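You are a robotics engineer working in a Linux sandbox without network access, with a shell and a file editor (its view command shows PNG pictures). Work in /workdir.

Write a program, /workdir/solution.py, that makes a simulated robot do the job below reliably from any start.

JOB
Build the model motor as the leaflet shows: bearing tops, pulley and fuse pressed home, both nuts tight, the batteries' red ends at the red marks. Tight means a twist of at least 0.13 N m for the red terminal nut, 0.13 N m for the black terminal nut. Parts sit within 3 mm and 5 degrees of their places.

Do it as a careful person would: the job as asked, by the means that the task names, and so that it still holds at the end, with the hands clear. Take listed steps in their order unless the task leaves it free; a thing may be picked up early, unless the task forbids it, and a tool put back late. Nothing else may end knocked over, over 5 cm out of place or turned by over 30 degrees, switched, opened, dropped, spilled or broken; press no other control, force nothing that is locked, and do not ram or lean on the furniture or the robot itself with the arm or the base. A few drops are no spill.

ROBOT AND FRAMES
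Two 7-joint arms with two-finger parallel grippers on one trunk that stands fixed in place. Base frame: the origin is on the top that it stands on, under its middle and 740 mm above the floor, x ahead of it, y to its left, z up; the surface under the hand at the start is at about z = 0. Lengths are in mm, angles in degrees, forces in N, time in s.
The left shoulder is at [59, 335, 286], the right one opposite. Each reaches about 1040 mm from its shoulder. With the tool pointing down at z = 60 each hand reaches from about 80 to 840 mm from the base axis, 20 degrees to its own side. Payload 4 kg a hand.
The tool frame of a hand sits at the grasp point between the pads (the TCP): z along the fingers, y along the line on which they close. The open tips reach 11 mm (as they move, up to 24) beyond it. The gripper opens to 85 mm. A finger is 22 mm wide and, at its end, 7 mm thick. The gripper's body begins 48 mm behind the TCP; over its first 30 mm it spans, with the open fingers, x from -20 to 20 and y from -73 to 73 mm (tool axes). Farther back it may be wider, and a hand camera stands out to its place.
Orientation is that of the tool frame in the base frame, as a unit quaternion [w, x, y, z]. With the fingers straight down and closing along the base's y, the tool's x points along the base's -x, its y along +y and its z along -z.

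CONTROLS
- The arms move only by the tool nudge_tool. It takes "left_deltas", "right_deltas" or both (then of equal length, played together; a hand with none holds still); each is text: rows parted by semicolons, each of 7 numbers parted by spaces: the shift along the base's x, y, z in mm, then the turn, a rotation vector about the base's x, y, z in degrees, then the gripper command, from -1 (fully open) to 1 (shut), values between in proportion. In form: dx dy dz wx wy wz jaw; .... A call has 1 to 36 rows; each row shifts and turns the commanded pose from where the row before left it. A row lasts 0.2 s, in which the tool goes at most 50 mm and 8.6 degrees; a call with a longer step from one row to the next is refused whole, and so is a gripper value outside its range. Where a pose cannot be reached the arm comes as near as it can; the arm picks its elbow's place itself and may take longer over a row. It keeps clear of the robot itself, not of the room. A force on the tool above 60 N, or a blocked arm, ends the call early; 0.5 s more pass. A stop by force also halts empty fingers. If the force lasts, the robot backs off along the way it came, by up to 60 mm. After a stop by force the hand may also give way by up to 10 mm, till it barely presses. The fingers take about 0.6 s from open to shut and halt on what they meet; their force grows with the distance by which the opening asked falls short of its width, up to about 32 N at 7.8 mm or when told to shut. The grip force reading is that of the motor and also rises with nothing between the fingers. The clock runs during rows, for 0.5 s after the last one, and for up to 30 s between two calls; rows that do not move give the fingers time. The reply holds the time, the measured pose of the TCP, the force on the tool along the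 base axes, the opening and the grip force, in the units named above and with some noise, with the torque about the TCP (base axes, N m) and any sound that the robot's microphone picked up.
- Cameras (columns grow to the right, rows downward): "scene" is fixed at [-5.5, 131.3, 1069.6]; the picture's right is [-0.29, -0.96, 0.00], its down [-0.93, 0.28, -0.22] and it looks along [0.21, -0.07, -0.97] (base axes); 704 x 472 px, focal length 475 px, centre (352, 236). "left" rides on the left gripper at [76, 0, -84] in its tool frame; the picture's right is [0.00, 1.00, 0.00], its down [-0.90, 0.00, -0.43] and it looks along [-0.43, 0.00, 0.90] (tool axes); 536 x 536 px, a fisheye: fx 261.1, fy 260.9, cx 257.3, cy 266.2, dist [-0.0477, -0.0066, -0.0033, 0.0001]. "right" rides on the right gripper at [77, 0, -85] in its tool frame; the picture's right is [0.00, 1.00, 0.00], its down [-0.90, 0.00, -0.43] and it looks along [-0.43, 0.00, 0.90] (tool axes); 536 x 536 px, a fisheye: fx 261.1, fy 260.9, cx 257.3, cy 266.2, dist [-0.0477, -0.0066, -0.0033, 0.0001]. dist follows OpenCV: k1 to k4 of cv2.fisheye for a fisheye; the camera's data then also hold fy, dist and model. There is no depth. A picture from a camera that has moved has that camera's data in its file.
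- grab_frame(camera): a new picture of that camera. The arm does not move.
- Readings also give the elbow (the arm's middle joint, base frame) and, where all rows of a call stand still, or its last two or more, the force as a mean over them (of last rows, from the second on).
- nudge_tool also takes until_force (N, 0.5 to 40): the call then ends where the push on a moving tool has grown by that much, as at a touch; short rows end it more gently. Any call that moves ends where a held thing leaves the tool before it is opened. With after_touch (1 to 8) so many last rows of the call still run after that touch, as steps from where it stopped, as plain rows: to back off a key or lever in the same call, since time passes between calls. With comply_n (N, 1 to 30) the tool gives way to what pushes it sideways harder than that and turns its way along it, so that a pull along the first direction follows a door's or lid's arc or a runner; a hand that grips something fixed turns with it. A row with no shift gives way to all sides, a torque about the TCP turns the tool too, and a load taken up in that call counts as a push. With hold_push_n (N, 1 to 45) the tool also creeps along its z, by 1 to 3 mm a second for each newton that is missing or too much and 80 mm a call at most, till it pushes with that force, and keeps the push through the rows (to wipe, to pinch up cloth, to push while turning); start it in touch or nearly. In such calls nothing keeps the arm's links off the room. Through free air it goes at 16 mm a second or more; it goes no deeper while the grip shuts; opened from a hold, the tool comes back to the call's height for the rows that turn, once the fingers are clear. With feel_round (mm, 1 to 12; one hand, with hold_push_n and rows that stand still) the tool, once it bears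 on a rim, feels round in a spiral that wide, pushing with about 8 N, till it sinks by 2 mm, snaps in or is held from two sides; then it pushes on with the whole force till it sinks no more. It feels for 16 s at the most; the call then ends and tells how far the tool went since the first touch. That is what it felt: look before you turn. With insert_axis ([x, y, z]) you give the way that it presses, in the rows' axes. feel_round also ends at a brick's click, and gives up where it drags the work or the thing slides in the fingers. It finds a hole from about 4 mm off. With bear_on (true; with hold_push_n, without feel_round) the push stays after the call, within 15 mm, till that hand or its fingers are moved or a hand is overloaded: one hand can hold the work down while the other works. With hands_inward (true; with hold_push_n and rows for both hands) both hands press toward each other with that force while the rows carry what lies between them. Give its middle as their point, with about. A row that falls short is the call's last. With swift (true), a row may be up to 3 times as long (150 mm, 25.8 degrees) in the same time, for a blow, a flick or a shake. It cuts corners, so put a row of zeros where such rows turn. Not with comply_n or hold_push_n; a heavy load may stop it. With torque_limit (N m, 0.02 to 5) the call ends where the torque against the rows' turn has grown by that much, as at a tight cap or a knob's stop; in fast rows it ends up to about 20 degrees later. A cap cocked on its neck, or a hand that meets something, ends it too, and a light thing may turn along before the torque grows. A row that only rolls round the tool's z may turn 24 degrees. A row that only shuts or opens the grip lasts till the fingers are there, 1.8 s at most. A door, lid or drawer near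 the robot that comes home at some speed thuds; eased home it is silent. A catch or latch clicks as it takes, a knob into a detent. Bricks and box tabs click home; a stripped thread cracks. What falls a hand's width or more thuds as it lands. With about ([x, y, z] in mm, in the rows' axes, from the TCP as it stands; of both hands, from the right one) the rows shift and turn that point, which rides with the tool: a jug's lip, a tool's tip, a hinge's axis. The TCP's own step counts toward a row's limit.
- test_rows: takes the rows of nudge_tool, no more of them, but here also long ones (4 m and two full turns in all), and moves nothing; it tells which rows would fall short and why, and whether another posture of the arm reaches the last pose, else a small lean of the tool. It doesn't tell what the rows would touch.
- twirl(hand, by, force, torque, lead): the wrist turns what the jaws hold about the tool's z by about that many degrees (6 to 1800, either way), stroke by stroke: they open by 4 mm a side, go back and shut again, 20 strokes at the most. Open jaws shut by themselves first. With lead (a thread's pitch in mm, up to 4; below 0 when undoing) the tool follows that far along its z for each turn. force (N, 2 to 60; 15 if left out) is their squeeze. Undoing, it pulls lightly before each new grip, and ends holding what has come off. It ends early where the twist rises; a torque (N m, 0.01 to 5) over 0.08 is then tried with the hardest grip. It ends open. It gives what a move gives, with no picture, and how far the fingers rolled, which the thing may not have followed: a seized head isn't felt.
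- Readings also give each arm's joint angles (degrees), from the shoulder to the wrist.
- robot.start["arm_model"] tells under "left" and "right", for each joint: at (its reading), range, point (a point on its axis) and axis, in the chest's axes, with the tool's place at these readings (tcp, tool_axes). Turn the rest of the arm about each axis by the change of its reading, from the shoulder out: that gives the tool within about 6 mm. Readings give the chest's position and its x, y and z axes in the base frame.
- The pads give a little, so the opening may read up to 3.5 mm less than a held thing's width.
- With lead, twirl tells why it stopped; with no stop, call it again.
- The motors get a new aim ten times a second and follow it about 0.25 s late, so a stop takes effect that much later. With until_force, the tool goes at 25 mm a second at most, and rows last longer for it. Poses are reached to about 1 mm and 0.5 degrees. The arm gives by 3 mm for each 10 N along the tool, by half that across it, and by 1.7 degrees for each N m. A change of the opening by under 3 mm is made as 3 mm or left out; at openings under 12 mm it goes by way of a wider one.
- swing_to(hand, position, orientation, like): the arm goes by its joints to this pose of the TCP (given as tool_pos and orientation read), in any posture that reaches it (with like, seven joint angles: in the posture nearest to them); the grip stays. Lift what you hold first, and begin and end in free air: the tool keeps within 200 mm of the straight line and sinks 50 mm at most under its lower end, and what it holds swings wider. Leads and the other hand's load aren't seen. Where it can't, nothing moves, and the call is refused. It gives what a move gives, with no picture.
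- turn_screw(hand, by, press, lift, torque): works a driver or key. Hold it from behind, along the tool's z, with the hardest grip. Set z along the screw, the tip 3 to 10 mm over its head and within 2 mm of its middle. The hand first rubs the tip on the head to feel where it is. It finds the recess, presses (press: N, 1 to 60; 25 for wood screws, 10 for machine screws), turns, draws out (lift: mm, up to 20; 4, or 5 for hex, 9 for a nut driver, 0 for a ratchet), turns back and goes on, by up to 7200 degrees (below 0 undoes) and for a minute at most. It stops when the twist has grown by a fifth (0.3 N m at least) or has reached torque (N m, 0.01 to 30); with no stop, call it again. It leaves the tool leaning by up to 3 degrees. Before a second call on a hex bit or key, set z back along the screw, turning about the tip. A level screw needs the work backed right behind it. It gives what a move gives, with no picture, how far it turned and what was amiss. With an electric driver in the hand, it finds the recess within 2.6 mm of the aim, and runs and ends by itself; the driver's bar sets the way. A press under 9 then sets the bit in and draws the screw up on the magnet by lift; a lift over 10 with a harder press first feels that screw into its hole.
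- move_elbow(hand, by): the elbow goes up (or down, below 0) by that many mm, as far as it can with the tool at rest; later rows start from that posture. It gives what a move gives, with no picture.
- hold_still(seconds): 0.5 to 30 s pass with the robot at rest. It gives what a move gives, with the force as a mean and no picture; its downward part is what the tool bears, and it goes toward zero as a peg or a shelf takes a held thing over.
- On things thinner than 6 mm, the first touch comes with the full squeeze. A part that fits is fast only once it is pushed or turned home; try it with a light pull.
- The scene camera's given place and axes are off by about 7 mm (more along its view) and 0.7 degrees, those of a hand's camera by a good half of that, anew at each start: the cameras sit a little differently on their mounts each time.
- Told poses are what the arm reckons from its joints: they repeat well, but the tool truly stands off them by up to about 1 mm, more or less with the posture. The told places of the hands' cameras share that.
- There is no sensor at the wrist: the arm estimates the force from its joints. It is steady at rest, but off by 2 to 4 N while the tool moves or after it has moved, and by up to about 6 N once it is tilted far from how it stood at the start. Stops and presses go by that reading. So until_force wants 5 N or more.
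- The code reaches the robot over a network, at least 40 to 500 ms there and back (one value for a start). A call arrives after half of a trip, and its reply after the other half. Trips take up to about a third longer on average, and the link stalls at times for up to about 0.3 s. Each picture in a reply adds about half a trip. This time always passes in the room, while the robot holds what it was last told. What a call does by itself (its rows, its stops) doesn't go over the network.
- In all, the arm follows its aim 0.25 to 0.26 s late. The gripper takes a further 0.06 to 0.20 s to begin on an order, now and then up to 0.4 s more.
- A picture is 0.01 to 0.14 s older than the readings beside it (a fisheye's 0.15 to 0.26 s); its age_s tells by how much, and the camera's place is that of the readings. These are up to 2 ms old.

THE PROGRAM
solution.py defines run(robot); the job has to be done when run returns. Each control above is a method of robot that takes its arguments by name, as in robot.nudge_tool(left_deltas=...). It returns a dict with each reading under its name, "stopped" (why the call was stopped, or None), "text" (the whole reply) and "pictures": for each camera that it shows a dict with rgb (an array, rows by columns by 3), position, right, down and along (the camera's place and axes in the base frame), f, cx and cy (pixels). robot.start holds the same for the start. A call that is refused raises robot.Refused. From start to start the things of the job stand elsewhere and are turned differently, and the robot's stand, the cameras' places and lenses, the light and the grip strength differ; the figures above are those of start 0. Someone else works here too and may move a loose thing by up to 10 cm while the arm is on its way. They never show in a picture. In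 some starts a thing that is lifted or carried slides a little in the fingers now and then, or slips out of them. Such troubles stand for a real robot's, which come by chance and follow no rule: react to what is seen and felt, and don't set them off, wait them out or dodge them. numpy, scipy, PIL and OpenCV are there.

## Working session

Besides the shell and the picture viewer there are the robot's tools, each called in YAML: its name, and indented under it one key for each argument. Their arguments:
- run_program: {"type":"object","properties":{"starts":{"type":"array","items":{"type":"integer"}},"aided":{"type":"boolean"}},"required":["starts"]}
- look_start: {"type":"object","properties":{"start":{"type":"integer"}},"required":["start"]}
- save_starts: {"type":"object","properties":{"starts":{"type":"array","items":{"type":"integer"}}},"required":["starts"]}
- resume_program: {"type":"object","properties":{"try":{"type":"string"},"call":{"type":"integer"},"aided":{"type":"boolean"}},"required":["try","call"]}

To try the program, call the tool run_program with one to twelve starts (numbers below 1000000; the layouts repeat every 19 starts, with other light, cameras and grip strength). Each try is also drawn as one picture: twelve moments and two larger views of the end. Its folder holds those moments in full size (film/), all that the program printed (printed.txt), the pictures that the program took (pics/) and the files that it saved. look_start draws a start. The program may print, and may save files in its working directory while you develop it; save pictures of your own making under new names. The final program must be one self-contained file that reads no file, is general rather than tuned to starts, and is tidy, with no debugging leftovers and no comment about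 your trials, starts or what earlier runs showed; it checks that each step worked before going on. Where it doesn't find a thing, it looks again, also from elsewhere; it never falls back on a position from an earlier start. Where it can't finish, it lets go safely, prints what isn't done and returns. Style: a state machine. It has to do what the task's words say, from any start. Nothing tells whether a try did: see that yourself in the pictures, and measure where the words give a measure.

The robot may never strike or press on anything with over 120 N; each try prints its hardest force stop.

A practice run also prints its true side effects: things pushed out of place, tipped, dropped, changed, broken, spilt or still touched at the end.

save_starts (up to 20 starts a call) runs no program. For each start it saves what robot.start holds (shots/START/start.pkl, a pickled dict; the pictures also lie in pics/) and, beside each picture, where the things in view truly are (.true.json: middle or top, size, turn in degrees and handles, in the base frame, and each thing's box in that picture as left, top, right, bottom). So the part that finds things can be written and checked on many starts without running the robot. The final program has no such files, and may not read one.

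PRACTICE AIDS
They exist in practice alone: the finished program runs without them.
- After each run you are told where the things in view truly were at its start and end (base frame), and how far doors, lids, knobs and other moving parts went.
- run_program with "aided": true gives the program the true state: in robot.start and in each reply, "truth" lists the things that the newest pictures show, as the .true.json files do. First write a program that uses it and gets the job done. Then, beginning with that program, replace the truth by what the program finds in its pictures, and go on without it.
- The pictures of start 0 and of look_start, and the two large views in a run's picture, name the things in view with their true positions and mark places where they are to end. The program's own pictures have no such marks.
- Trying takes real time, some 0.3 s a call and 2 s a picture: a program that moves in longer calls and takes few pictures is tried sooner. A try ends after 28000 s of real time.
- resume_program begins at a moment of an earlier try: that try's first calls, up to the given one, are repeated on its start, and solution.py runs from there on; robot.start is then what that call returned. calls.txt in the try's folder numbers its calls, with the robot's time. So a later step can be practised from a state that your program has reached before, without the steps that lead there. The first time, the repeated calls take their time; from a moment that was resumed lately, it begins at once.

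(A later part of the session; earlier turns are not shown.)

```bash
cd /workdir && cat src/f_search.py src/g_arm.py
```

```text
# ---------------------------------------------------------------------------
# Finding things in pictures
# ---------------------------------------------------------------------------

class Part:
    """A thing of the kit, where it was seen, and how well the pictures bore that out."""

    def __init__(self, kind, frame, score=1.0, trust=1.0):
        self.kind, self.frame, self.score, self.trust = kind, frame, score, trust
        self.misses, self.bumps = 0, np.zeros((0, 3))

    @property
    def middle(self):
        return apply(self.frame, self.kind.shape.middle)

    @property
    def cloud(self):
        return apply(self.frame, self.kind.shape.cloud)

    @property
    def blocker(self):
        return self.kind.shape, self.frame, 0.7

    def covers(self, point):
        return np.hypot(*(self.cloud[:, :2] - point[:2]).T).min() < 4

    def share_in(self, other):
        local = apply(inverse(other.frame) @ self.frame, self.kind.shape.skin[0][::7])
        return ((local > other.kind.shape.low) & (local < other.kind.shape.high)).all(1).mean()

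    def overlaps(self, other):
        return max(self.share_in(other), other.share_in(self)) > 0.25


class Grid:
    """A level grid of square cells between two corners."""

    def __init__(self, low, high, cell):
        self.low, self.cell = np.array(low[:2], float), cell
        self.size = (np.ceil((np.array(high[:2]) - self.low) / cell) + 1).astype(int)
        self.places = self.low + cell * np.indices(self.size).transpose(1, 2, 0)

    def points(self, z):
        return np.dstack([self.places, np.full(self.size, float(z))])

    def cells(self, points):
        return tuple(np.clip(np.round((points[..., :2] - self.low) / self.cell).astype(int), 0, self.size - 1).T)

    def mosaic(self, views, z, layer):
        """The mean over the views of layer(view), nearer views counting more, and its weight."""
        points, total, weights = self.points(z), 0.0, 1e-9
        for view in views:
            pixels = view.project(points)
            weight = (sample(view.clear, pixels) * view.in_picture(pixels)
                      * (300 / np.linalg.norm(points - view.eye, axis=2)) ** 6)
            total, weights = total + weight * sample(layer(view), pixels), weights + weight
        return total / weights, weights


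def spots(kind, views, grid, floor):
    """The places on a grid where a patch of the kind's colour and size shows, the plainest first."""
    size = np.sqrt(np.sort(kind.shape.high - kind.shape.low)[:2].prod())
    like, _ = grid.mosaic(views, floor + kind.waist, lambda v: v.likeness(kind.colour))
    sigma = 0.45 * size / grid.cell
    blob = cv2.GaussianBlur(like, None, sigma) - cv2.GaussianBlur(like, None, 2.5 * sigma)
    peaks = (blob > 0.05) & (blob >= cv2.dilate(blob, np.ones((5, 5))))
    alone = blob * (1 - cv2.GaussianBlur(like, None, 4 * sigma)) ** 3
    return grid.points(floor + kind.waist)[peaks][np.argsort(-alone[peaks])]


def best_views(views, point, radius, count):
    """The nearest views that show the surroundings of a point, each from another side if possible."""
    around = point + radius * np.array([EX, -EX, EY, -EY, 0 * EZ])
    options = [(np.linalg.norm(v.eye - point) * (1 + 1.5 * np.mean(~v.sees(around))), v)
               for v in views if v.sees(around).sum() >= 3]
    chosen = []
    while options and len(chosen) < count:
        def cost(option):
            apart = min((slope(unit(option[1].eye - point), unit(v.eye - point)) for v in chosen), default=25)
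            return option[0] * (1.5 - min(apart, 25) / 50)
        best = min(options, key=cost)
        options.remove(best)
        if not chosen or best[0] < 2 * np.linalg.norm(chosen[0].eye - point):
            chosen.append(best[1])
    return chosen


class Stencil:
    """Scores poses of a part near a point: its colours should show inside its outline, not round it."""

    def __init__(self, kind, views, point, play):
        self.kind, self.views, self.height = kind, views, point[2]
        cell = 1.9 * kind.shape.spacing
        reach = int(np.ceil(play / cell))
        extent = 2 * kind.shape.radius + (reach + 5) * cell
        self.grid = Grid(point - extent, point + extent, cell)
        self.shifts = np.indices((2 * reach + 1,) * 2).reshape(2, -1).T - reach
        self.names = [name for name in COLOURS if name in kind.shape.colours]
        self.labels = np.array([self.names.index(c) + 1 if c in COLOURS else -1 for c in kind.shape.skin[2]])
        self.layers = []
        for view in views:
            pixels = view.project(self.grid.points(self.height))
            layers = [sample(view.likeness(name), pixels) for name in [kind.colour] + self.names]
            self.layers.append(np.array(layers).ravel())

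    def scores(self, frame):
        """The score for each shift of a frame."""
        points, total = apply(frame, self.kind.shape.skin[0]), 0.0
        offsets = self.shifts @ (self.grid.size[1], 1)
        for view, layers in zip(self.views, self.layers):
            way = points - view.eye
            order = np.argsort(-np.einsum("nk,nk->n", way, way))
            drawn = np.zeros(self.grid.size, np.int16)
            drawn[self.grid.cells((view.eye + way * (self.height - view.eye[2]) / way[:, 2:])[order])] = self.labels[order]
            inside = np.flatnonzero(drawn > 0)
            ring = np.flatnonzero((cv2.dilate((drawn != 0).astype(np.uint8), np.ones((5, 5))) > 0) & (drawn == 0))
            inside = inside + drawn.ravel()[inside].astype(int) * drawn.size
            if len(inside):
                total = total + (layers.take(inside + offsets[:, None], mode="clip").mean(1)
                                 - layers.take(ring + offsets[:, None], mode="clip").mean(1))
        return total / len(self.views) + np.zeros(len(offsets))

    def best(self, frame):
        scores = self.scores(frame)
        shift = self.shifts[scores.argmax()] * self.grid.cell
        return Part(self.kind, shifted(frame, (*shift, 0)), float(scores.max()))


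def guesses(kind, views, place, floor):
    """Rough poses for a part that lies near a place: up to two clearly different ones for each rest."""
    stencil = Stencil(kind, views, np.array([*place[:2], floor + kind.waist]), 6 + 0.25 * kind.shape.radius)
    kept = []
    for lies in kind.lies:
        found = sorted((stencil.best(shifted(lie, (*place[:2], floor))) for lie in lies), key=lambda s: -s.score)
        apart = [s for s in found if gap(kind.nearest(s.frame, found[0].frame), found[0].frame)[1] > 50]
        kept += found[:1] + [s for s in apart[:1] if s.score > 0.85 * found[0].score]
    best = max(guess.score for guess in kept)
    return [guess.frame for guess in kept if guess.score > max(0.7 * best, 0.15)]


def reaches(views, point, doubt):
    """Search widths in pixels for a fit that starts up to doubt mm off."""
    first = max(doubt * view.focal[0] / np.linalg.norm(view.eye - point) for view in views)
    return np.geomspace(np.clip(first, 2.5, 12), 1.5, 4)


def locate_base(view, near):
    """The base's pose as one picture alone shows it, when it stands about at a frame."""
    start = Stencil(BASE, [view], apply(near, (0, 0, PLATE)), 10).best(near).frame
    for doubt, spread in ((7, (8, 8, 3, 1, 1, 4)), (2, (8, 8, 8, 3, 3, 3))):
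        found = fit(BASE.shape, start, [view], spread, reaches([view], near[:3, 3], doubt))
        start = found.frame
    return found


def calibrate(lens, views, near):
    """Find how a camera sits from views of the base from several sides; gives the base's pose.

    The lens is left as it was, and None is given, if the views do not agree."""
    fits = [(view, locate_base(view, near)) for view in views]
    seen = [(view.told, inverse(view.camera) @ found.frame) for view, found in fits if found.support > 0.5]
    marks = corners((-80, -60, PLATE), (80, 60, PLATE))[::2]

    def misses(x):
        base = apply(near @ twist(x[6:]), marks)
        return np.array([apply(told @ twist(x[:6]) @ relative, marks) - base for told, relative in seen])

    def residuals(x):
        base = near @ twist(x[6:])
        return np.r_[misses(x).ravel(), x[:3] / 20, x[3:6] * 30, base[2, 3], 300 * base[:2, 2]]

    if len(seen) < 4:
        return None
    solution = least_squares(residuals, np.zeros(12), loss="soft_l1", f_scale=0.4).x
    if np.median(np.abs(misses(solution))) > 0.5:
        return None
    lens.correction = twist(solution[:6])
    return near @ twist(solution[6:])


def settle(kind, views, frame, doubt, others=()):
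    """Fit a lying part that is up to doubt mm off, first as it should rest, then more freely."""
    middle = apply(frame, kind.shape.middle)
    rough = fit(kind.shape, frame, views, (4, 4, 3, 1, 1, 6), reaches(views, middle, doubt), others)
    return fit(kind.shape, rough.frame, views, (2, 2, 2, 4, 4, 4), (2.5, 2, 1.5), others)


def rate(kind, views, found):
    """How well colours and edges together bear out a fitted pose."""
    middle = apply(found.frame, kind.shape.middle)
    return float(np.sqrt(max(Stencil(kind, views, middle, 0).scores(found.frame)[0], 0) * found.support))


def identify(kind, views, place, floor, others=(), known=None, trust=1.0):
    """The best pose for a part of this kind near a place, or None.

    A known frame is tried too; its score is multiplied by trust."""
    near = best_views(views, place, 0.6 * kind.shape.radius, 2)
    found = []
    for frame in guesses(kind, near, place, floor) + ([] if known is None else [known]) if near else []:
        fitted = settle(kind, near, frame, 3 + 0.03 * kind.shape.radius, others)
        sunk = max(-kind.foot(fitted.frame) - 1.5, 0)
        unusual = max((fitted.frame @ a)[2, :3] @ kind.rests[0][2] for a in kind.alike) < 0.95
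        weight = np.exp(-sunk / 8 - 0.04 * unusual) * (trust if frame is known else 1)
        found.append(Part(kind, fitted.frame, weight * rate(kind, near, fitted)))
    return max(found, key=lambda s: s.score, default=None)


def steady(kind, views, frame, others):
    """The pose in which a part lies squarely on the table or a tray, if the views allow that."""
    square = kind.steadied(frame)
    if square is None:
        return frame
    fits = [fit(kind.shape, frame, views, (2, 2, 2, 4, 4, 4), (2, 1.5), others)]
    fits[0] = fits[0]._replace(support=0.85 * fits[0].support)
    for floor in (TABLE, TRAY):
        drop = floor - kind.foot(square)
        if abs(drop) < 4:
            fits.append(fit(kind.shape, shifted(square, drop * EZ), views, (2, 2, 0.12, 0.05, 0.05, 4),
                            (4, 3, 2, 1.5), others))
    trace('steady', [(round(f.support, 2), round(kind.foot(f.frame), 1)) for f in fits])
    return max(fits, key=lambda f: f.support).frame


def search(wanted, views, grid, known, allowed, floor=FLOOR):
    """Look for a list of kinds on a grid, away from the known things; gives the parts found."""
    found, blockers = [], [thing.blocker for thing in known]
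    for kind in dict.fromkeys(wanted):
        places = (p for p in spots(kind, views, grid, floor) if allowed(p) and not any(t.covers(p) for t in known))
        found += filter(None, (identify(kind, views, place, floor, blockers)
                               for place in itertools.islice(places, 4 + 2 * wanted.count(kind))))
    taken = []
    for part in sorted(found, key=lambda p: -p.score):
        if (part.score > 0.35 and sum(t.kind is part.kind for t in taken) < wanted.count(part.kind)
                and not any(part.overlaps(thing) for thing in [*known, *taken])):
            taken.append(part)
    return taken


# ---------------------------------------------------------------------------
# The hands and arms
# ---------------------------------------------------------------------------

class Trouble(Exception):
    """A move or a check has failed; the state machine decides what to do about it."""


class Refusal(Trouble):
    """The robot would not make a move, and nothing has moved."""


FULL_OPENING = 85.0
PAD_LENGTH, PAD_HALF_WIDTH = 37.5, 11.0
TOUCH, PRESS = 6.0, 28.0
TIGHT, PITCH = 0.19, 1.0
NOTHING = np.zeros((0, 3))

# Spheres (x, y, z, radius) that hold a hand and its wrist, in the tool frame.
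HAND_SPHERES = np.array(
    [(0, s * y, z, r) for s in BOTH for y, z, r in ((18, 8, 22), (38, -30, 28), (48, -70, 28))]
    + [(0, 0, -80, 42), (-44, 0, -105, 28), (82, 0, -100, 32), (58, 20, -160, 36), (58, -20, -160, 36)]
    + [(0, 0, z, 48) for z in (-130, -175, -220, -265, -310)], float)


def fingertip(width):
    """How far the fingertips reach beyond the TCP at a given opening."""
    return np.sqrt(55 ** 2 - ((width - 13) / 2) ** 2) - 30.9


@lru_cache(None)
def hand_boxes(width):
    """Low and high corners of the boxes that hold the half of a hand on the tool's +y side."""
    tip, y = fingertip(width), width / 2
    return np.array([
        [(-11, y, tip - PAD_LENGTH), (11, y + 7.5, tip)],
        [(-11, y, tip - 40), (11, y + 13, tip - 7)],
        [(-14, y, tip - 55), (14, y + 20, tip - 38)],
        [(-14.5, y, tip - 60), (14.5, y + 32, tip - 44)],
        [(-20, y, -50), (20, y / 2 + 51, tip - 56)],
        [(-21, 0, -97), (21, 75, -48)],
        [(-42, 0, -190), (42, 44, -94)],
        [(-61, 0, -130), (-30, 23, -78)],
        [(40, 0, -132), (108, 25, -73)],
        [(35, 0, -192), (92, 48, -122)]])


@lru_cache(None)
def hand_shape(width):
    """The part of a hand that its own camera sees."""
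    return Shape([Box((a[0], b[0]), (s * a[1], s * b[1]), (a[2], b[2]), "hand")
                  for a, b in hand_boxes(width)[:6] for s in BOTH])


@lru_cache(None)
def hand_corners(width):
    half = np.vstack([corners(*box) for box in hand_boxes(width)])
    return np.vstack([half, half * (1, -1, 1)])


def hand_clearance(tool, width, points):
    """The least distance between the hand and any of the points."""
    local = apply(inverse(tool), points)
    local[:, 1] = np.abs(local[:, 1])
    least = np.inf
    for low, high in hand_boxes(width):
        out = np.maximum(low - local, local - high)
        least = min(least, np.maximum(np.maximum(out[:, 0], out[:, 1]), out[:, 2]).min(initial=np.inf))
    return least


def finger_ends(width):
    """Points on the ends of both fingers."""
    return np.array([(x, s * (width / 2 + y), fingertip(width)) for x in (-9, 0, 9) for y in (1, 6) for s in BOTH])


def overlap(tool, width, points):
    """How far the pads reach over the faces of a part of that width, given by points on it."""
    x, y, z = apply(inverse(tool), points).T
    return fingertip(width) - z[(np.abs(x) < PAD_HALF_WIDTH) & (np.abs(y) > width / 2 - 1.5)].min(initial=np.inf)


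def tool_pose(reply, name):
    w, *vector = reply[name + "_orientation"]
    return pose(reply[name + "_tool_pos"], Rotation.from_quat([*vector, w]).as_matrix())


class Arm:
    """One arm with its hand and camera: its latest readings and its plain moves."""

    def __init__(self, robot, name, sounds):
        start = robot.start
        chest = pose(start["chest position"], Rotation.from_matrix(np.array(start["chest axes"]).T).as_matrix())
        self.robot, self.name, self.lens, self.sounds = robot, name, Lens(), sounds
        self.kinematics = Kinematics(start["arm_model"][name], chest)
        self.side = np.sign(self.kinematics.shoulder[1])
        self.mount = inverse(tool_pose(start, name)) @ camera_pose(start["pictures"][name])
        self.jaw = -1.0
        self.load, self.calibrated = NOTHING, False
        self.read(start)

    def read(self, reply):
        self.tool = tool_pose(reply, self.name)
        self.joints = np.array(reply[self.name + "_joint angles"], float)
        self.width = float(reply[self.name + "_gripper_width"])
        self.sounds += [sound.strip() for sound in str(reply.get("heard") or "").split(",") if sound]
        trace('read', reply)
        return reply

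    def call(self, control, **arguments):
        try:
            return self.read(getattr(self.robot, control)(**arguments))
        except self.robot.Refused as refusal:
            raise Refusal(f"{control} was refused: {refusal}") from None

    def spheres(self, joints):
        """Centres, for each row of joint angles, and radii of spheres that hold the arm and hand."""
        tools, points, _ = self.kinematics.forward(joints)
        hand = HAND_SPHERES[:, :3] @ tools[:, :3, :3].transpose(0, 2, 1) + tools[:, None, :3, 3]
        links = [points[:, a, None] + np.linspace(0.25, 1, 5)[:, None] * (points[:, b] - points[:, a])[:, None]
                 for a, b in ((5, 3), (3, 1))]
        return np.concatenate([hand, *links], 1), np.r_[HAND_SPHERES[:, 3], np.full(10, 55.0)]

    def lowest(self, tool):
        """Height of the lowest point of the hand and its load."""
        return apply(tool, np.vstack([hand_corners(30), self.load]))[:, 2].min()

    def nudge(self, steps, **options):
        """Play rows of six numbers each, with the grip as it is."""
        rows = "; ".join(" ".join(f"{v:.3f}" for v in (*step, self.jaw)) for step in steps)
        return self.call("nudge_tool", **{self.name + "_deltas": rows}, **options)

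    def steps_to(self, goal, pace, start=None):
        start = self.tool if start is None else start
        distance, angle = gap(start, goal)
        count = int(min(max(distance / pace + 0.8, angle / 7 + 1), 34))
        return [np.r_[goal[:3, 3] - start[:3, 3], rotvec(goal[:3, :3] @ start[:3, :3].T)] / count] * count

    def slide(self, goal, pace=24.0):
        """Go straight to a pose through free air."""
        reply = self.nudge(self.steps_to(goal, pace))
        if not reply["stopped"] and 1.5 < gap(self.tool, goal)[0] < 12:
            reply = self.nudge(self.steps_to(goal, pace))
        self.check_arrival(reply, goal)

    def check_arrival(self, reply, goal):
        distance, angle = gap(self.tool, goal)
        if reply["stopped"] or distance > 6 or angle > 4:
            raise Trouble(f"the {self.name} arm fell {distance:.0f} mm short: {reply['stopped']}")

    def probe(self, goal, pace=1.2, force=TOUCH):
        """Go slowly toward a pose; tells whether something was touched on the way."""
        return self.nudge(self.steps_to(goal, pace), until_force=force)["stopped"] is not None

    def swing(self, goal, joints):
        x, y, z, w = Rotation.from_matrix(goal[:3, :3]).as_quat()
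        reply = self.call("swing_to", hand=self.name, position=goal[:3, 3].tolist(),
                          orientation=[float(v) for v in (w, x, y, z)], like=joints.tolist())
        self.check_arrival(reply, goal)

    def open_to(self, width):
        jaw = float(np.clip(1 - 2 * width / FULL_OPENING, -1, 1))
        if jaw != self.jaw:
            self.jaw = jaw
            self.nudge([np.zeros(6)])

    def twirl(self, angle):
        """Screw a nut down by an angle; tells how far the fingers rolled and whether it resisted."""
        reply = self.call("twirl", hand=self.name, by=angle, force=15, torque=TIGHT, lead=PITCH)
        trace('twirl', reply.get("fingers rolled"), reply["stopped"], self.tool[:3, 3], self.width)
        self.jaw = 1 - 2 * self.width / FULL_OPENING
        return abs(reply.get("fingers rolled", 0.0)), "torque asked" in str(reply["stopped"])

    def look(self):
        self.call("hold_still", seconds=0.5)
        picture = self.robot.grab_frame(camera=self.name)["pictures"][self.name]
        self.tool = camera_pose(picture) @ inverse(self.mount)
        return View(picture, self.lens, [(hand_shape(round(self.width)), self.tool, 1.0)])
```

```bash
cd /workdir && cat src/h_room.py src/i_bench.py
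```

```text
# ---------------------------------------------------------------------------
# Finding postures and ways that keep clear of the room
# ---------------------------------------------------------------------------

SWIVELS = np.array([0, 20, -20, 40, -40, 65, -65])
TRAVEL_HEIGHT, OWN_SPACE = 115.0, 570.0
LEAFLET_HALF, LEAFLET_LEAN = 210.0, 24.0
MAST = np.array([(-0.2 * z, 0, z, 55 if z < 100 else 27) for z in range(20, 700, 45)], float)
SIGHT = turn(EY, -12) @ EZ


class Room:
    """The large obstacles: the table, the leaflet, the camera mast and the arms themselves."""

    def __init__(self, arms):
        self.arms = arms
        self.leaflet, self.leaflet_half = pose((445, 0, 0), turn(EY, LEAFLET_LEAN)), 1000.0
        self.sides, self.back = [-OWN_SPACE, OWN_SPACE], 620.0
        pedestals = [(*arm.kinematics.shoulder[:2], z, 50) for arm in arms for z in range(0, 300, 35)]
        self.fixed = np.vstack([MAST, pedestals])

    def measure(self, views):
        """Find the table's edges and the leaflet's foot in the pictures."""
        grid = Grid((80, -1000), (760, 1000), 4)
        table, weights = grid.mosaic(views, 0, lambda v: v.likeness("table"))
        plain = cv2.morphologyEx(((table > 0.6) & (weights > 1e-3)).astype(np.uint8), cv2.MORPH_OPEN, np.ones((3, 3)))
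        ys, xs = grid.places[0, plain.sum(0) > 12, 1], grid.places[plain.sum(1) > 12, 0, 0]
        if len(xs) and len(ys):
            self.sides = [min(ys[0] + 15, -OWN_SPACE), max(ys[-1] - 15, OWN_SPACE)]
            self.back = max(xs[-1] - 15, self.back)
        paper = grid.mosaic(views, 0, lambda v: v.likeness("cream"))[0] - table
        best, kernel = 0.6, Grid((-80, -260), (80, 260), grid.cell)
        for yaw in range(-12, 13):
            across, along, _ = np.moveaxis(kernel.points(0) @ turn(EZ, yaw), 2, 0)
            sheet = (across > 0) & (across < 20) & (np.abs(along) < LEAFLET_HALF)
            around = (np.abs(across) < 20) & (np.abs(along) < LEAFLET_HALF + 30) & ~sheet
            match = cv2.filter2D(paper, -1, sheet / sheet.sum() - around / around.sum())
            match[(grid.places[..., 0] < 400) | (grid.places[..., 0] > self.back - 60)] = 0
            if match.max() > best:
                best, foot = match.max(), grid.points(0).reshape(-1, 3)[match.argmax()]
                self.leaflet = pose(foot, turn(EZ, yaw) @ turn(EY, LEAFLET_LEAN))
                self.leaflet_half = LEAFLET_HALF + 15

    def leeway(self, points):
        """How far points are from the leaflet and the walls."""
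        local = apply(inverse(self.leaflet), points)
        leaflet = np.maximum(-local[..., 0], np.abs(local[..., 1]) - self.leaflet_half)
        walls_apart = np.minimum(points[..., 1] - self.sides[0], self.sides[1] - points[..., 1])
        return np.minimum(np.minimum(leaflet, walls_apart), self.back - points[..., 0])

    def other(self, arm):
        return self.arms[1 - self.arms.index(arm)]

    @lru_cache(None)
    def parked(self, arm):
        """Tool pose and joint angles of an arm that waits at its side."""
        out = OWN_SPACE - 100 - abs(arm.kinematics.shoulder[1])
        place = arm.kinematics.shoulder * (1, 1, 0) + (np.sqrt(300 ** 2 - out ** 2), out * arm.side, 330)
        tool = pose(place, downward(180))
        return tool, arm.kinematics.postures(tool, 0)[0]

    def clearance(self, arm, joints, other_joints=None):
        """For each row of joint angles, the least distance to the large obstacles."""
        other = self.other(arm)
        centres, radii = arm.spheres(joints)
        theirs, their_radii = other.spheres(self.parked(other)[1] if other_joints is None else other_joints)
        least = np.minimum((self.leeway(centres) - radii).min(1), (centres[:, 13:, 2] - radii[13:] - 40).min(1))
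        for mine, balls in ((slice(None, -5), self.fixed), (slice(None), np.column_stack([theirs[0], their_radii]))):
            distances = cdist(centres[:, mine].reshape(-1, 3), balls[:, :3]) - balls[:, 3]
            least = np.minimum(least, (distances.min(1).reshape(len(centres), -1) - radii[mine]).min(1))
        return least

    def strain(self, arm, joints, other_joints=None):
        """A cost for postures near a joint's limit, a stretched wrist or an obstacle (inf if unusable)."""
        slack = arm.kinematics.slack(joints).min(1)
        clear = self.clearance(arm, joints, other_joints)
        cost = (2 * np.maximum(1 - slack / 15, 0) + np.maximum(1 - clear / 40, 0) * 2
                + np.maximum(1 - np.abs(joints[:, [1, 5]]).max(1) / 25, 0)
                + np.maximum(1 - np.abs(joints[:, 5]) / 15, 0) * 0.7 + np.maximum(1 - joints[:, 3] / 45, 0) * 4)
        return np.where((slack > 3) & (clear > 6), cost, np.inf)

    def raised(self, arm, tool):
        return shifted(tool, EZ * max(TRAVEL_HEIGHT - arm.lowest(tool), 0))

    def postures(self, arm, tools, other_joints=None):
        """For each tool pose the best joint angles and their cost; the way up from it counts too."""
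        highs = np.repeat([self.raised(arm, tool) for tool in tools], len(SWIVELS), 0)
        swivels = np.tile(SWIVELS, len(tools))
        joints = arm.kinematics.postures(np.repeat(tools, len(SWIVELS), 0), swivels)
        cost = np.full(len(joints), np.inf)
        good = np.flatnonzero(np.isfinite(joints).all(1))
        if len(good):
            cost[good] = self.strain(arm, joints[good], other_joints) + np.abs(swivels[good]) / 90
            good = np.flatnonzero(np.isfinite(cost))
        if len(good):
            high, error = arm.kinematics.follow(joints[good], highs[good], 4)
            cost[good] += np.where(error < 1, 0.3 * self.strain(arm, high, other_joints), np.inf)
        best = cost.reshape(len(tools), -1).argmin(1) + np.arange(len(tools)) * len(SWIVELS)
        return joints[best], cost[best]

    def can_back(self, arm, joints, tool, distance):
        """Whether the arm, in about this posture, reaches a pose and one further back along the fingers."""
        joints, error = arm.kinematics.follow([joints, joints], [tool, backed(tool, distance)], 4)
        return error.max() < 1 and np.isfinite(self.strain(arm, joints)).all()

    def swing_is_clear(self, arm, start, end):
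        path = np.linspace(start, end, 25)
        tools = arm.kinematics.forward(path)[0]
        places = tools[:, :3, 3]
        clear = self.clearance(arm, path, self.other(arm).joints)
        return (min(arm.lowest(tool) for tool in tools) > TRAVEL_HEIGHT - 15
                and clear.min() > min(20, clear[0] - 2, clear[-1] - 2)
                and places[:, 2].min() > places[[0, -1], 2].min() - 40
                and np.linalg.norm(places - np.linspace(places[0], places[-1], 25), axis=1).max() < 180)

    def ways(self, arm, start, end):
        """Chains of postures that lead from start to end, the shorter ones first."""
        yield [end]
        tools = arm.kinematics.forward([start, end])[0]
        middle = arm.kinematics.forward((start + end) / 2)[0][0]
        places = [middle[:3, 3], tools[:, :3, 3].mean(0), *tools[:, :3, 3],
                  arm.kinematics.shoulder + (280, -60 * arm.side, -80)]
        for rise, place, rotation in itertools.product((40, 120, 220), places, (middle, tools[0], tools[1])):
            via, cost = self.postures(arm, [pose(place + EZ * rise, rotation[:3, :3])], self.other(arm).joints)
            if np.isfinite(cost[0]):
                yield [via[0], end]
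        ends = [self.postures(arm, [shifted(tool, EZ * 120)], self.other(arm).joints) for tool in tools]
        if all(np.isfinite(cost[0]) for _, cost in ends):
            yield [joints[0] for joints, _ in ends] + [end]

    def swing(self, arm, joints):
        """Swing from where the arm is in free air to a posture in free air."""
        refusals = 0
        for way in self.ways(arm, arm.joints, joints):
            if refusals < 6 and all(self.swing_is_clear(arm, a, b) for a, b in zip([arm.joints] + way, way)):
                try:
                    for via in way:
                        arm.swing(arm.kinematics.forward(via)[0][0], via)
                    return
                except Refusal:
                    refusals += 1
        raise Refusal(f"there is no free way for the {arm.name} arm")

    def rise(self, arm):
        if arm.lowest(arm.tool) < TRAVEL_HEIGHT - 2:
            arm.slide(self.raised(arm, arm.tool))

    def is_parked(self, arm):
        return gap(arm.tool, self.parked(arm)[0])[0] < 10

    def park(self, arm):
        if not self.is_parked(arm):
            self.rise(arm)
            self.swing(arm, self.parked(arm)[1])

    def travel(self, arm, tool, joints, alone=True):
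        """Up, across and down to a tool pose, with the other arm out of the way."""
        if alone:
            self.park(self.other(arm))
        self.rise(arm)
        self.swing(arm, arm.kinematics.follow(joints, self.raised(arm, tool), 5)[0][0])
        if arm.lowest(tool) < TRAVEL_HEIGHT - 2:
            arm.slide(tool)

    def viewpoints(self, arm, point, distance, rotations):
        """(cost, tool pose, joint angles) for each way to look at a point, the cheapest first."""
        tools = [pose(point - rotation @ (distance * SIGHT + arm.mount[:3, 3]), rotation) for rotation in rotations]
        joints, costs = self.postures(arm, tools)
        found = [(cost + np.abs(q - arm.joints).max() / 150 + slope(-tool[:3, :3] @ SIGHT) / 20, tool, q)
                 for cost, tool, q in zip(costs, tools, joints) if np.isfinite(cost)]
        return sorted(found, key=lambda entry: entry[0])


# ---------------------------------------------------------------------------
# What is known of the things on the table, and the looks that keep it up to date
# ---------------------------------------------------------------------------

CLUTTER_HEIGHT, SURE, SEATED = 12.0, 0.6, 2.6
LOOKING = [downward(yaw, lean) for yaw in range(0, 360, 30) for lean in (0, 12, 30)]
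ALL_ROUND = [downward(yaw, lean) @ turn(EX, roll) for yaw in range(0, 360, 30)
             for lean, roll in ((0, 0), (12, 0), (35, 0), (10, 25), (10, -25))]


def around(point, reach, cell=3):
    return Grid(np.asarray(point) - reach, np.asarray(point) + reach, cell)


def level(frame):
    return pose((*frame[:2, 3], 0), turn(EZ, heading(frame[:3, 0])))


class Bench:
    """The base with what is built on it, the loose parts, and the other things in the way."""

    def __init__(self, room):
        self.room = room
        self.base, self.loose, self.built = None, [], {}
        self.views, self.decoys = [], []
        self.ground = Grid((-30, -1000), (640, 760), 3)
        self.rough = np.ones(self.ground.size, bool)
        self.fixtures = NOTHING

    def placed(self, step):
        return Part(step.kind, self.base.frame @ self.built[step.name])

    def goal(self, step):
        """The frame that a step's part is to have, given how the part that takes it stands."""
        seat = step.seat
        if step.host in self.built:
            change = self.built[step.host] @ inverse(STEP[step.host].seat)
            seat = pose((*apply(change, seat[:3, 3])[:2], seat[2, 3]), level(change)[:3, :3] @ seat[:3, :3])
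        return self.base.frame @ seat

    def way(self, step):
        return self.base.frame[:3, :3] @ step.way

    def things(self, but=None):
        return ([thing for thing in (self.base, *self.loose) if thing is not None and thing is not but]
                + [self.placed(step) for step in STEPS if step.name in self.built and step is not but])

    def blockers(self, but=None):
        return [thing.blocker for thing in self.things(but)]

    def missing(self):
        wanted = [step.kind for step in STEPS if step.name not in self.built]
        for part in self.loose:
            if part.kind in wanted:
                wanted.remove(part.kind)
        return wanted

    def obstacles(self, point, reach, but=None):
        """Points on all solid things that a hand working at a point could meet."""
        points = np.vstack([self.fixtures] + [thing.cloud for thing in self.things(but)])
        distances = np.linalg.norm(points - point, axis=1)
        points = points[(distances < reach) & (points[:, 2] > 0.2 * distances - 10)]
        points = points[np.argsort(-points[:, 2])]
        return points[np.unique(np.round(points / 2).astype(int) @ (1 << 24, 1 << 12, 1), return_index=True)[1]]

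    def clutter(self, view, point):
        """Points on the rims, nests and cloths that a view shows round a point."""
        points = around(point, 60, 1.5).points(CLUTTER_HEIGHT - 4).reshape(-1, 3)
        points = points[sample(view.roughness, view.project(points)) > 0.06]
        points = points[view.sees(points, [(t.kind.shape, t.frame, 2.5) for t in self.things()])]
        return np.vstack([points * (1, 1, 0) + EZ * z for z in (CLUTTER_HEIGHT - 5, CLUTTER_HEIGHT)])

    def on_table(self, point):
        return self.room.leeway(point) > 0 and np.hypot(*(self.room.fixed[:, :2] - point[:2]).T).min() > 35

    def on_base(self, point):
        return (np.abs(apply(inverse(self.base.frame), point))[:2] < BASE.shape.high[:2]).all()

    # Looking

    def look_at(self, point, distance, arms=None, rotations=LOOKING, unlike=(), others=None):
        """Take a picture of a point with an empty hand, if possible from another side than the
        given views and not from behind the others; None if no hand can."""
        point = np.asarray(point, float)
        obstacles = self.obstacles(point, 400)
        options = []
        for arm in (arm for arm in arms or self.room.arms if not len(arm.load)):
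            for cost, tool, joints in self.room.viewpoints(arm, point, distance, rotations):
                camera = tool @ arm.mount
                turned = min((gap(camera, v.camera)[1] for v in unlike), default=0)
                aside = min((slope(unit(camera[:3, 3] - point), unit(v.eye - point)) for v in unlike), default=0)
                cost += self.room.is_parked(arm) - min(turned, 70) / 15 - min(aside, 25) / 7
                cost += 5 * any(shape.hides(*(apply(inverse(frame), p) for p in (camera[:3, 3], [point])), 3)[0]
                                for shape, frame, _ in others or ())
                options.append((cost, arm, tool, joints))
        options.sort(key=lambda option: option[0])
        clear = (o for o in options if hand_clearance(o[2], FULL_OPENING, obstacles) > 15)
        for _, arm, tool, joints in itertools.islice(clear, 5):
            with suppress(Refusal):
                self.room.rise(arm)
                arm.open_to(FULL_OPENING)
                self.room.travel(arm, tool, joints)
                return arm.look()
        return None

    def look_twice(self, point, distance=170, arms=None, others=None):
        """Pictures of a point from two sides."""
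        views = []
        for _ in range(2):
            views += filter(None, [self.look_at(point, distance, arms, unlike=views, others=others)])
        if not views:
            raise Trouble("no camera can be brought there")
        return views

    def sweep(self, places, distance=260):
        """Add pictures of those of the places that are on the table to the views."""
        for x, y in places:
            if self.room.sides[0] + 110 < y < self.room.sides[1] - 110:
                self.views = self.views[-27:] + list(filter(None, [self.look_at((x, y, 0), distance)]))

    # The base

    def find_base(self, views):
        """Search the views, one at a time, for the base; tells whether it was found."""
        grid, found = Grid((60, -600), (540, 600), 8), []
        for place in itertools.islice(filter(self.on_table, spots(BASE, views, grid, TABLE)), 3):
            for view in best_views(views, place, 80, 2):
                found += [locate_base(view, frame) for frame in guesses(BASE, [view], place, TABLE)]
        trace('find_base', [(round(f.support, 2), np.round(f.frame[:3, 3])) for f in found])
        best = max(found, key=lambda f: f.support, default=None)
        if best is None or best.support < 0.35:
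            return False
        self.base = Part(BASE, level(best.frame))
        return True

    def track_base(self, views, others=()):
        """Refit the base in new views; tells whether it still stands about where it did."""
        others = [*others, *self.blockers(self.base)]
        for doubt in (2.5, 8):
            found = fit(BASE.shape, self.base.frame, views, (doubt, doubt, 1, 0.3, 0.3, doubt),
                        reaches(views, self.base.middle, doubt), others, level(self.base.frame))
            trace('base', round(found.support, 2), np.round(found.frame[:3, 3] - self.base.frame[:3, 3], 2), round(found.frame[2, 3], 1))
            if found.support > 0.5:
                self.base.frame = found.frame
                return True
        return False

    def regain_base(self):
        """Find the base again after it has been moved."""
        views = self.look_twice(self.base.middle, 260)
        if not (self.find_base(views) and self.track_base(self.look_twice(self.base.middle, 200))):
            raise Trouble("the base is not to be seen")

    def calibrate(self, arm):
        """Learn how an arm's camera sits by looking at the base from several sides."""
        views = []
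        for _ in range(9):
            view = self.look_at(apply(self.base.frame, EZ * PLATE), 185, [arm], ALL_ROUND, views)
            if view is not None and locate_base(view, self.base.frame).support < 0.4:
                before = self.base.frame
                if self.find_base([view]) and gap(before, self.base.frame)[0] > 8:
                    views, self.views = [view], []
            elif view is not None:
                views.append(view)
            frame = calibrate(arm.lens, views, self.base.frame) if len(views) >= 5 else None
            if frame is not None:
                self.base.frame, arm.calibrated = frame, True
                self.views += views
                return
        raise Trouble(f"the {arm.name} camera could not be calibrated on the base")

    # The loose parts

    def search(self, views, grid, on_base):
        """The missing parts that the views show on the table, or else on the base's plate."""
        known = self.things() + self.decoys
        found = search(self.missing(), views, grid, known, self.on_table)
        if on_base and not found:
            found = search(self.missing(), views, grid, known[1:], self.on_base, PLATE + 2)
        return found

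    def seek(self, on_base=False):
        """Search the views for the parts that are still missing."""
        while self.missing() and self.views:
            found = self.search(self.views, self.ground, on_base)
            self.loose += found
            if not found:
                break

    def examine(self, part):
        """Look closely at a doubtful part from two sides, and keep what is found there."""
        self.loose.remove(part)
        views = self.look_twice(part.middle)
        for thing in self.search(views, around(part.middle, 130), self.on_base(part.middle)):
            if np.linalg.norm(thing.middle - part.middle) < 25 and thing.score > 0.5:
                thing.score = max(thing.score, SURE)
            if thing.score >= SURE:
                self.loose.append(thing)
        if not any(thing.overlaps(part) for thing in self.loose):
            self.decoys.append(part)

    def map_ground(self):
        """Note where the table is not known to be bare, and the stands that the armature lies on."""
        rough, weights = self.ground.mosaic(self.views, 3, lambda v: np.float32(v.roughness > 0.035))
        table = self.ground.mosaic(self.views, 0, lambda v: v.likeness("table"))[0]
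        self.rough = (rough > 0.25) | (weights < 0.02) | (table < 0.4)
        for part in self.loose:
            if part.kind is ARMATURE and ARMATURE.foot(part.frame) > 7:
                self.fixtures = apply(pose(part.frame[:3, 3], level(part.frame)[:3, :3]), STANDS.cloud)

    def free_spots(self, part, count=3):
        """Places on bare ground, well apart, where a part may be set down; the handiest first."""
        taken = self.rough.copy()
        for points in [self.fixtures] + [thing.cloud for thing in self.things(part)]:
            taken[self.ground.cells(points)] = True
        room = cv2.distanceTransform(np.uint8(~taken), cv2.DIST_L2, 5) * self.ground.cell - part.kind.shape.radius
        points = self.ground.points(TABLE)
        merit = np.where(room > 8, np.minimum(room, 45) - np.hypot(points[..., 0] - 300, 0.4 * points[..., 1]) / 6, -np.inf)
        found = []
        while len(found) < count and np.isfinite(merit.max()):
            found.append(points.reshape(-1, 3)[merit.argmax()])
            merit[np.linalg.norm(points - found[-1], axis=2) < 130] = -np.inf
        return found

    # The built parts

    def check(self, step, views, last_seen, finished):
        """Measure a part that should be in its seat; tells whether it is.

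        A part that is not yet finished may stand short of its seat. One that is found askew
        becomes a loose part again."""
        kind, way, others = step.kind, self.way(step), self.blockers(step)
        goal = self.goal(step)
        last_seen, slack = kind.nearest(last_seen, goal), 0.0 if finished else 6.0
        marks = corners(kind.shape.low, kind.shape.high)

        def error(frame):
            misses = apply(kind.nearest(frame, goal), marks) - apply(goal, marks)
            return np.linalg.norm(misses + way * np.clip(-misses.mean(0) @ way, 0, slack), axis=1).max()
        fits = [fit(kind.shape, start, views, spread, (5, 3, 2, 1.5), others, basis=self.base.frame[:3, :3])
                for start, spread in ((goal, (0.6, 0.6, 0.15, 0.3, 0.3, 1)), (last_seen, (2, 2, 2, 2, 2, 3)),
                                      (shifted(goal, -4 * way), (2, 2, 2, 2, 2, 3)))]
        best = max(fits, key=lambda f: f.support * (1.15 if f is fits[0] else 1))
        trace('check', step.name, [(round(f.support, 2), round(error(f.frame), 1)) for f in fits], np.round(apply(inverse(self.base.frame), kind.nearest(best.frame, goal)[:3, 3]) - step.seat[:3, 3], 1))
        if best.support > 0.35 and error(best.frame) < SEATED:
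            self.built[step.name] = inverse(self.base.frame) @ kind.nearest(best.frame, goal)
            return True
        self.built.pop(step.name, None)
        if best.support > 0.45:
            self.loose.append(Part(kind, best.frame, SURE))
        return False
```

```bash
cd /workdir && cat src/j_grasp.py
```

```text
# ---------------------------------------------------------------------------
# Choosing a grasp that suits both the place where a part lies and the place where it goes
# ---------------------------------------------------------------------------

# A bearing is one orientation of the tool in a part's frame, with many places for the TCP.
Bearing = namedtuple("Bearing", "rotation width places costs")
Stand = namedtuple("Stand", "frame opening joints")
Plan = namedtuple("Plan", "cost arm grasp width pick place")

HOVER, STEEPEST, AMPLE = 45.0, 68.0, 6.0


def clearances(rotation, places, width, points):
    """The hand's distance from the points, up to AMPLE, for TCP places in the plane between its pads."""
    local, shifts = (points - places[0]) @ rotation, (places - places[0]) @ rotation
    x, y, z = local[:, 0], np.abs(local[:, 1]), local[:, 2]
    (x0, _, z0), (x1, _, z1) = shifts.min(0) - AMPLE, shifts.max(0) + AMPLE
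    least = np.full(len(places), AMPLE)
    for low, high in hand_boxes(round(2 * width) / 2):
        near = ((z < high[2] + z1) & (z > low[2] + z0) & (y > low[1] - AMPLE) & (y < high[1] + AMPLE)
                & (x < high[0] + x1) & (x > low[0] + x0))
        if near.any():
            middle, half = (low + high) / 2, (high - low) / 2
            out = np.maximum(np.abs(x[near] - middle[0] - shifts[:, :1]) - half[0],
                             np.abs(z[near] - middle[2] - shifts[:, 2:]) - half[2])
            least = np.minimum(least, np.maximum(out, np.abs(y[near] - middle[1]) - half[1]).min(1))
    return least


@lru_cache(None)
def bearings(kind):
    """The ways to hold a part, costed by how firm each is."""
    found, centre = [], kind.shape.skin[0].mean(0)
    for (axis, *bounds), sign, angle in itertools.product(kind.grips, BOTH, np.arange(0, 360, 7.5)):
        low, high = np.array(bounds, float).T
        middle, width = (low + high) / 2, high[axis] - low[axis]
        face = np.array(list(itertools.product(
            *([middle[k]] if k == axis else ticks(low[k], high[k], (high - low).max() / 20) for k in range(3)))))
        y = sign * np.eye(3)[axis]
        rotation = axes(y, turn(y, angle) @ EZ)
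        x, _, z = ((face - middle) @ rotation).T
        offset, depth = (a.reshape(-1, 1) for a in np.meshgrid(
            np.linspace(-1, 1, 17) * (x.max() + 7), np.geomspace(2.6, min(np.ptp(z) + 8, 22), 16)))
        inside = np.minimum(PAD_HALF_WIDTH - np.abs(x - offset), z.min() + depth - z)
        share = (inside > 0) / np.maximum((inside > 0).sum(1, keepdims=True), 1)
        touch = share @ face
        spread = np.sqrt(np.maximum(share @ (face ** 2).sum(1) - (touch ** 2).sum(1), 0))
        deepest = ((z.min() + depth - z) * (inside > 0)).max(1)
        costs = ((2.5 + 0.12 * np.linalg.norm((touch - centre)[:, :2], axis=1)) / (spread + 0.5)
                 + 0.025 * np.abs(share @ x - offset[:, 0]) + np.maximum(6 - inside.max(1), 0) / 8
                 + 1.5 * np.maximum(1 - deepest / 16, 0) ** 2 + 0.002 * depth[:, 0] + max(width - 60, 0) / 40)
        places = middle + np.hstack([offset, 0 * offset, z.min() + depth - fingertip(width)]) @ rotation.T
        usable = (inside.max(1) > 2) & (clearances(rotation, places, width + 2, kind.shape.cloud) > 0)
        if usable.any():
            found.append(Bearing(rotation, width, places[usable], costs[usable]))
    return found


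class Station:
    """One end of a carry: the frames that the part may have there, and what is in the way.

    path lists where the open hand is on its way there, each as a distance back along its fingers
    and a shift; coaxial asks for a tool that stands on the part's upright axis."""

    def __init__(self, room, frames, floor, points, clutter, plays, path, coaxial=False):
        self.room, self.frames, self.floor, self.coaxial = room, np.array(frames), floor, coaxial
        self.points, self.clutter, self.plays, self.path = points, clutter, plays, path

    def leaning(self, bearing):
        """For each frame, a cost for a tool that does not point straight down; inf if it leans too far."""
        camera_side, closing, fingers = (self.frames[:, 2, :3] @ bearing.rotation).T
        lean = np.degrees(np.arccos(np.clip(-fingers, -1, 1)))
        cost = 0.8 * (lean / 45) ** 2 + lean / 300 + 4 * np.abs(closing) + 0.3 * np.maximum(-camera_side, 0)
        return np.where((lean < (3 if self.coaxial else STEEPEST)) & (np.abs(closing) < 0.45), cost, np.inf)

    def nearness(self, frame, bearing):
        """For each place of a bearing, a cost for nearness to other things, and the best opening."""
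        rotation, places = frame[:3, :3] @ bearing.rotation, apply(frame, bearing.places)
        lowest = (hand_corners(bearing.width) @ rotation[2]).min() + places[:, 2] - self.floor
        usable = (lowest > 0.6) & ((np.hypot(*bearing.places[:, :2].T) < 0.5) | (not self.coaxial))
        shut = clearances(rotation, places, bearing.width, self.points)
        swept = np.vstack([self.points] + [self.points + back * rotation[:, 2] - shift for back, shift in self.path])
        openings, costs = np.minimum(bearing.width + np.array(self.plays), FULL_OPENING), []
        for rank, opening in enumerate(openings):
            clear = np.minimum(shut, clearances(rotation, places, opening, swept))
            low = np.minimum(*(clearances(rotation, places, w, self.clutter) for w in (bearing.width, opening)))
            cost = (1.2 * (1 - clear / AMPLE) ** 2 + 1.5 * np.clip(1 - low / 2, 0, 1.5)
                    + 0.1 * np.maximum(2.5 - lowest, 0) + 0.15 * rank)
            costs.append(np.where(usable & (clear > 0.6), cost, np.inf))
        return np.min(costs, 0), openings[np.argmin(costs, 0)]

    def stands(self, bearing, arms, limit):
        """For each arm: the least cost at each place of a bearing, and the stand that gives it."""
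        leaning = self.leaning(bearing)
        frames, leaning = self.frames[leaning < limit], leaning[leaning < limit]
        tools = frames @ pose(bearing.places[bearing.costs.argmin()], bearing.rotation)
        known, result = {}, {}
        for arm in arms if len(frames) else []:
            joints, strain = self.room.postures(arm, tools)
            least = leaning + 0.5 * strain
            costs, stands = np.full(len(bearing.costs), np.inf), np.full(len(bearing.costs), None)
            for i in np.argsort(least):
                if least[i] >= min(limit, (costs + bearing.costs - bearing.costs.min()).min() + 0.2):
                    break
                if i not in known:
                    known[i] = self.nearness(frames[i], bearing)
                for k in np.flatnonzero(least[i] + known[i][0] < costs):
                    costs[k], stands[k] = least[i] + known[i][0][k], Stand(frames[i], known[i][1][k], joints[i])
            if np.isfinite(costs).any():
                result[arm] = costs, stands
        return result


def plan_carry(kind, source, target, arms, limit=np.inf):
    """The cheapest plan to take a part from one station to another, or None."""
    options = [(b.costs.min(), source.leaning(b).min(), target.leaning(b).min(), b) for b in bearings(kind)]
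    best = None
    for hold, lean_here, lean_there, bearing in sorted(options, key=lambda option: sum(option[:3])):
        if hold + lean_here + lean_there >= limit:
            break
        there = target.stands(bearing, arms, limit - hold - lean_here)
        for arm, (costs, picks) in source.stands(bearing, list(there), limit - hold - lean_there).items():
            total = bearing.costs + costs + there[arm][0]
            k = total.argmin()
            grasp, ends = pose(bearing.places[k], bearing.rotation), (picks[k], there[arm][1][k])
            if total[k] < limit and all(source.room.can_back(arm, end.joints, end.frame @ grasp, back)
                                        for end, back in zip(ends, (HOVER, 15))):
                best, limit = Plan(total[k], arm, grasp, bearing.width, *ends), total[k] - 0.02
    return best


def pick_station(bench, part, clutter=NOTHING):
    """Where a part lies: the hand comes straight down, then along its fingers."""
    path = [(HOVER / 2, 0), (HOVER, 0), (HOVER, 30 * EZ)]
    return Station(bench.room, part.kind.variants(part.frame), max(part.kind.foot(part.frame), 0),
                   bench.obstacles(part.middle, 230, part), np.vstack([clutter, part.bumps]), (14, 8), path)


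def seat_station(bench, step):
    """Where a part goes on the motor: it comes along the step's way, and the hand leaves backward."""
    way, goal = bench.way(step), bench.goal(step)
    path = [(25, 0), (0, -(step.depth + 8) * way)]
    return Station(bench.room, step.kind.spins(shifted(goal, -step.drop * way)), 2.0,
                   bench.obstacles(goal[:3, 3], 230, step), NOTHING, (7,), path, step.finish == "tighten")


def table_station(bench, part, frames):
    """A free spot where a part may be set down in one of the given frames."""
    spot = apply(frames[0], part.kind.shape.middle)
    return Station(bench.room, frames, 0.5, bench.obstacles(spot, 230, part), NOTHING, (10,), [(HOVER, 0)])


def lying(kind, rest, spot):
    """The frames of a part that rests on a spot, turned any way."""
    frames = []
    for alike in kind.alike:
        if all(slope((rest @ alike[:3, :3])[2], frame[2, :3]) > 1 for frame in frames):
            frames += [kind.resting(turn(EZ, yaw) @ rest, spot) @ alike for yaw in range(0, 360, 15)]
    return frames


def stops(bench, part, target, limit):
    """Stations on the table from which a part can be carried to a target, with the cost of that."""
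    kind, square = part.kind, part.kind.steadied(part.frame)
    rests = list(kind.stands)
    if square is not None and all(gap(kind.nearest(frame, square), square)[1] > 20
                                  for rest in rests for frame in lying(kind, rest, (0, 0, 0))):
        rests.append(square[:3, :3])
    for rest, spot in itertools.product(rests, bench.free_spots(part)):
        frames = lying(kind, rest, spot)
        for _ in range(2):
            plan = frames and plan_carry(kind, table_station(bench, part, frames), target, bench.room.arms, limit)
            if not plan:
                break
            near = [gap(kind.nearest(f, plan.pick.frame), plan.pick.frame)[1] < 20 for f in frames]
            trace('stop', np.round(rest[2]), spot, round(plan.cost, 2))
            yield plan.cost, table_station(bench, part, list(itertools.compress(frames, near)))
            frames = [f for f, used in zip(frames, near) if not used]


def plan_route(bench, part, source, seat, toll):
    """The first carry on a part's cheapest way to its seat, and whether it ends there.

    The part may be set down on the table up to twice, at a toll, to be taken anew."""
    targets, best, least = [(0.0, seat)], (None, True), np.inf
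    for share, enough in ((1.0, 3.2), (0.6, 5.6), (0.6, np.inf)):
        for ahead, target in targets:
            plan = plan_carry(part.kind, source, target, bench.room.arms, (least - ahead) / share)
            trace('first', round(ahead, 2), plan and round(plan.cost, 2))
            if plan is not None:
                best, least = (plan, target is seat), ahead + share * plan.cost - 0.1
        if least < np.inf and best[0].cost < enough or enough == np.inf:
            break
        targets = sorted(((ahead + share * cost + toll, stop) for ahead, target in targets[:1]
                          for cost, stop in stops(bench, part, target, (least - ahead - toll - 0.3) / share)),
                         key=lambda entry: entry[0])
    return best
```

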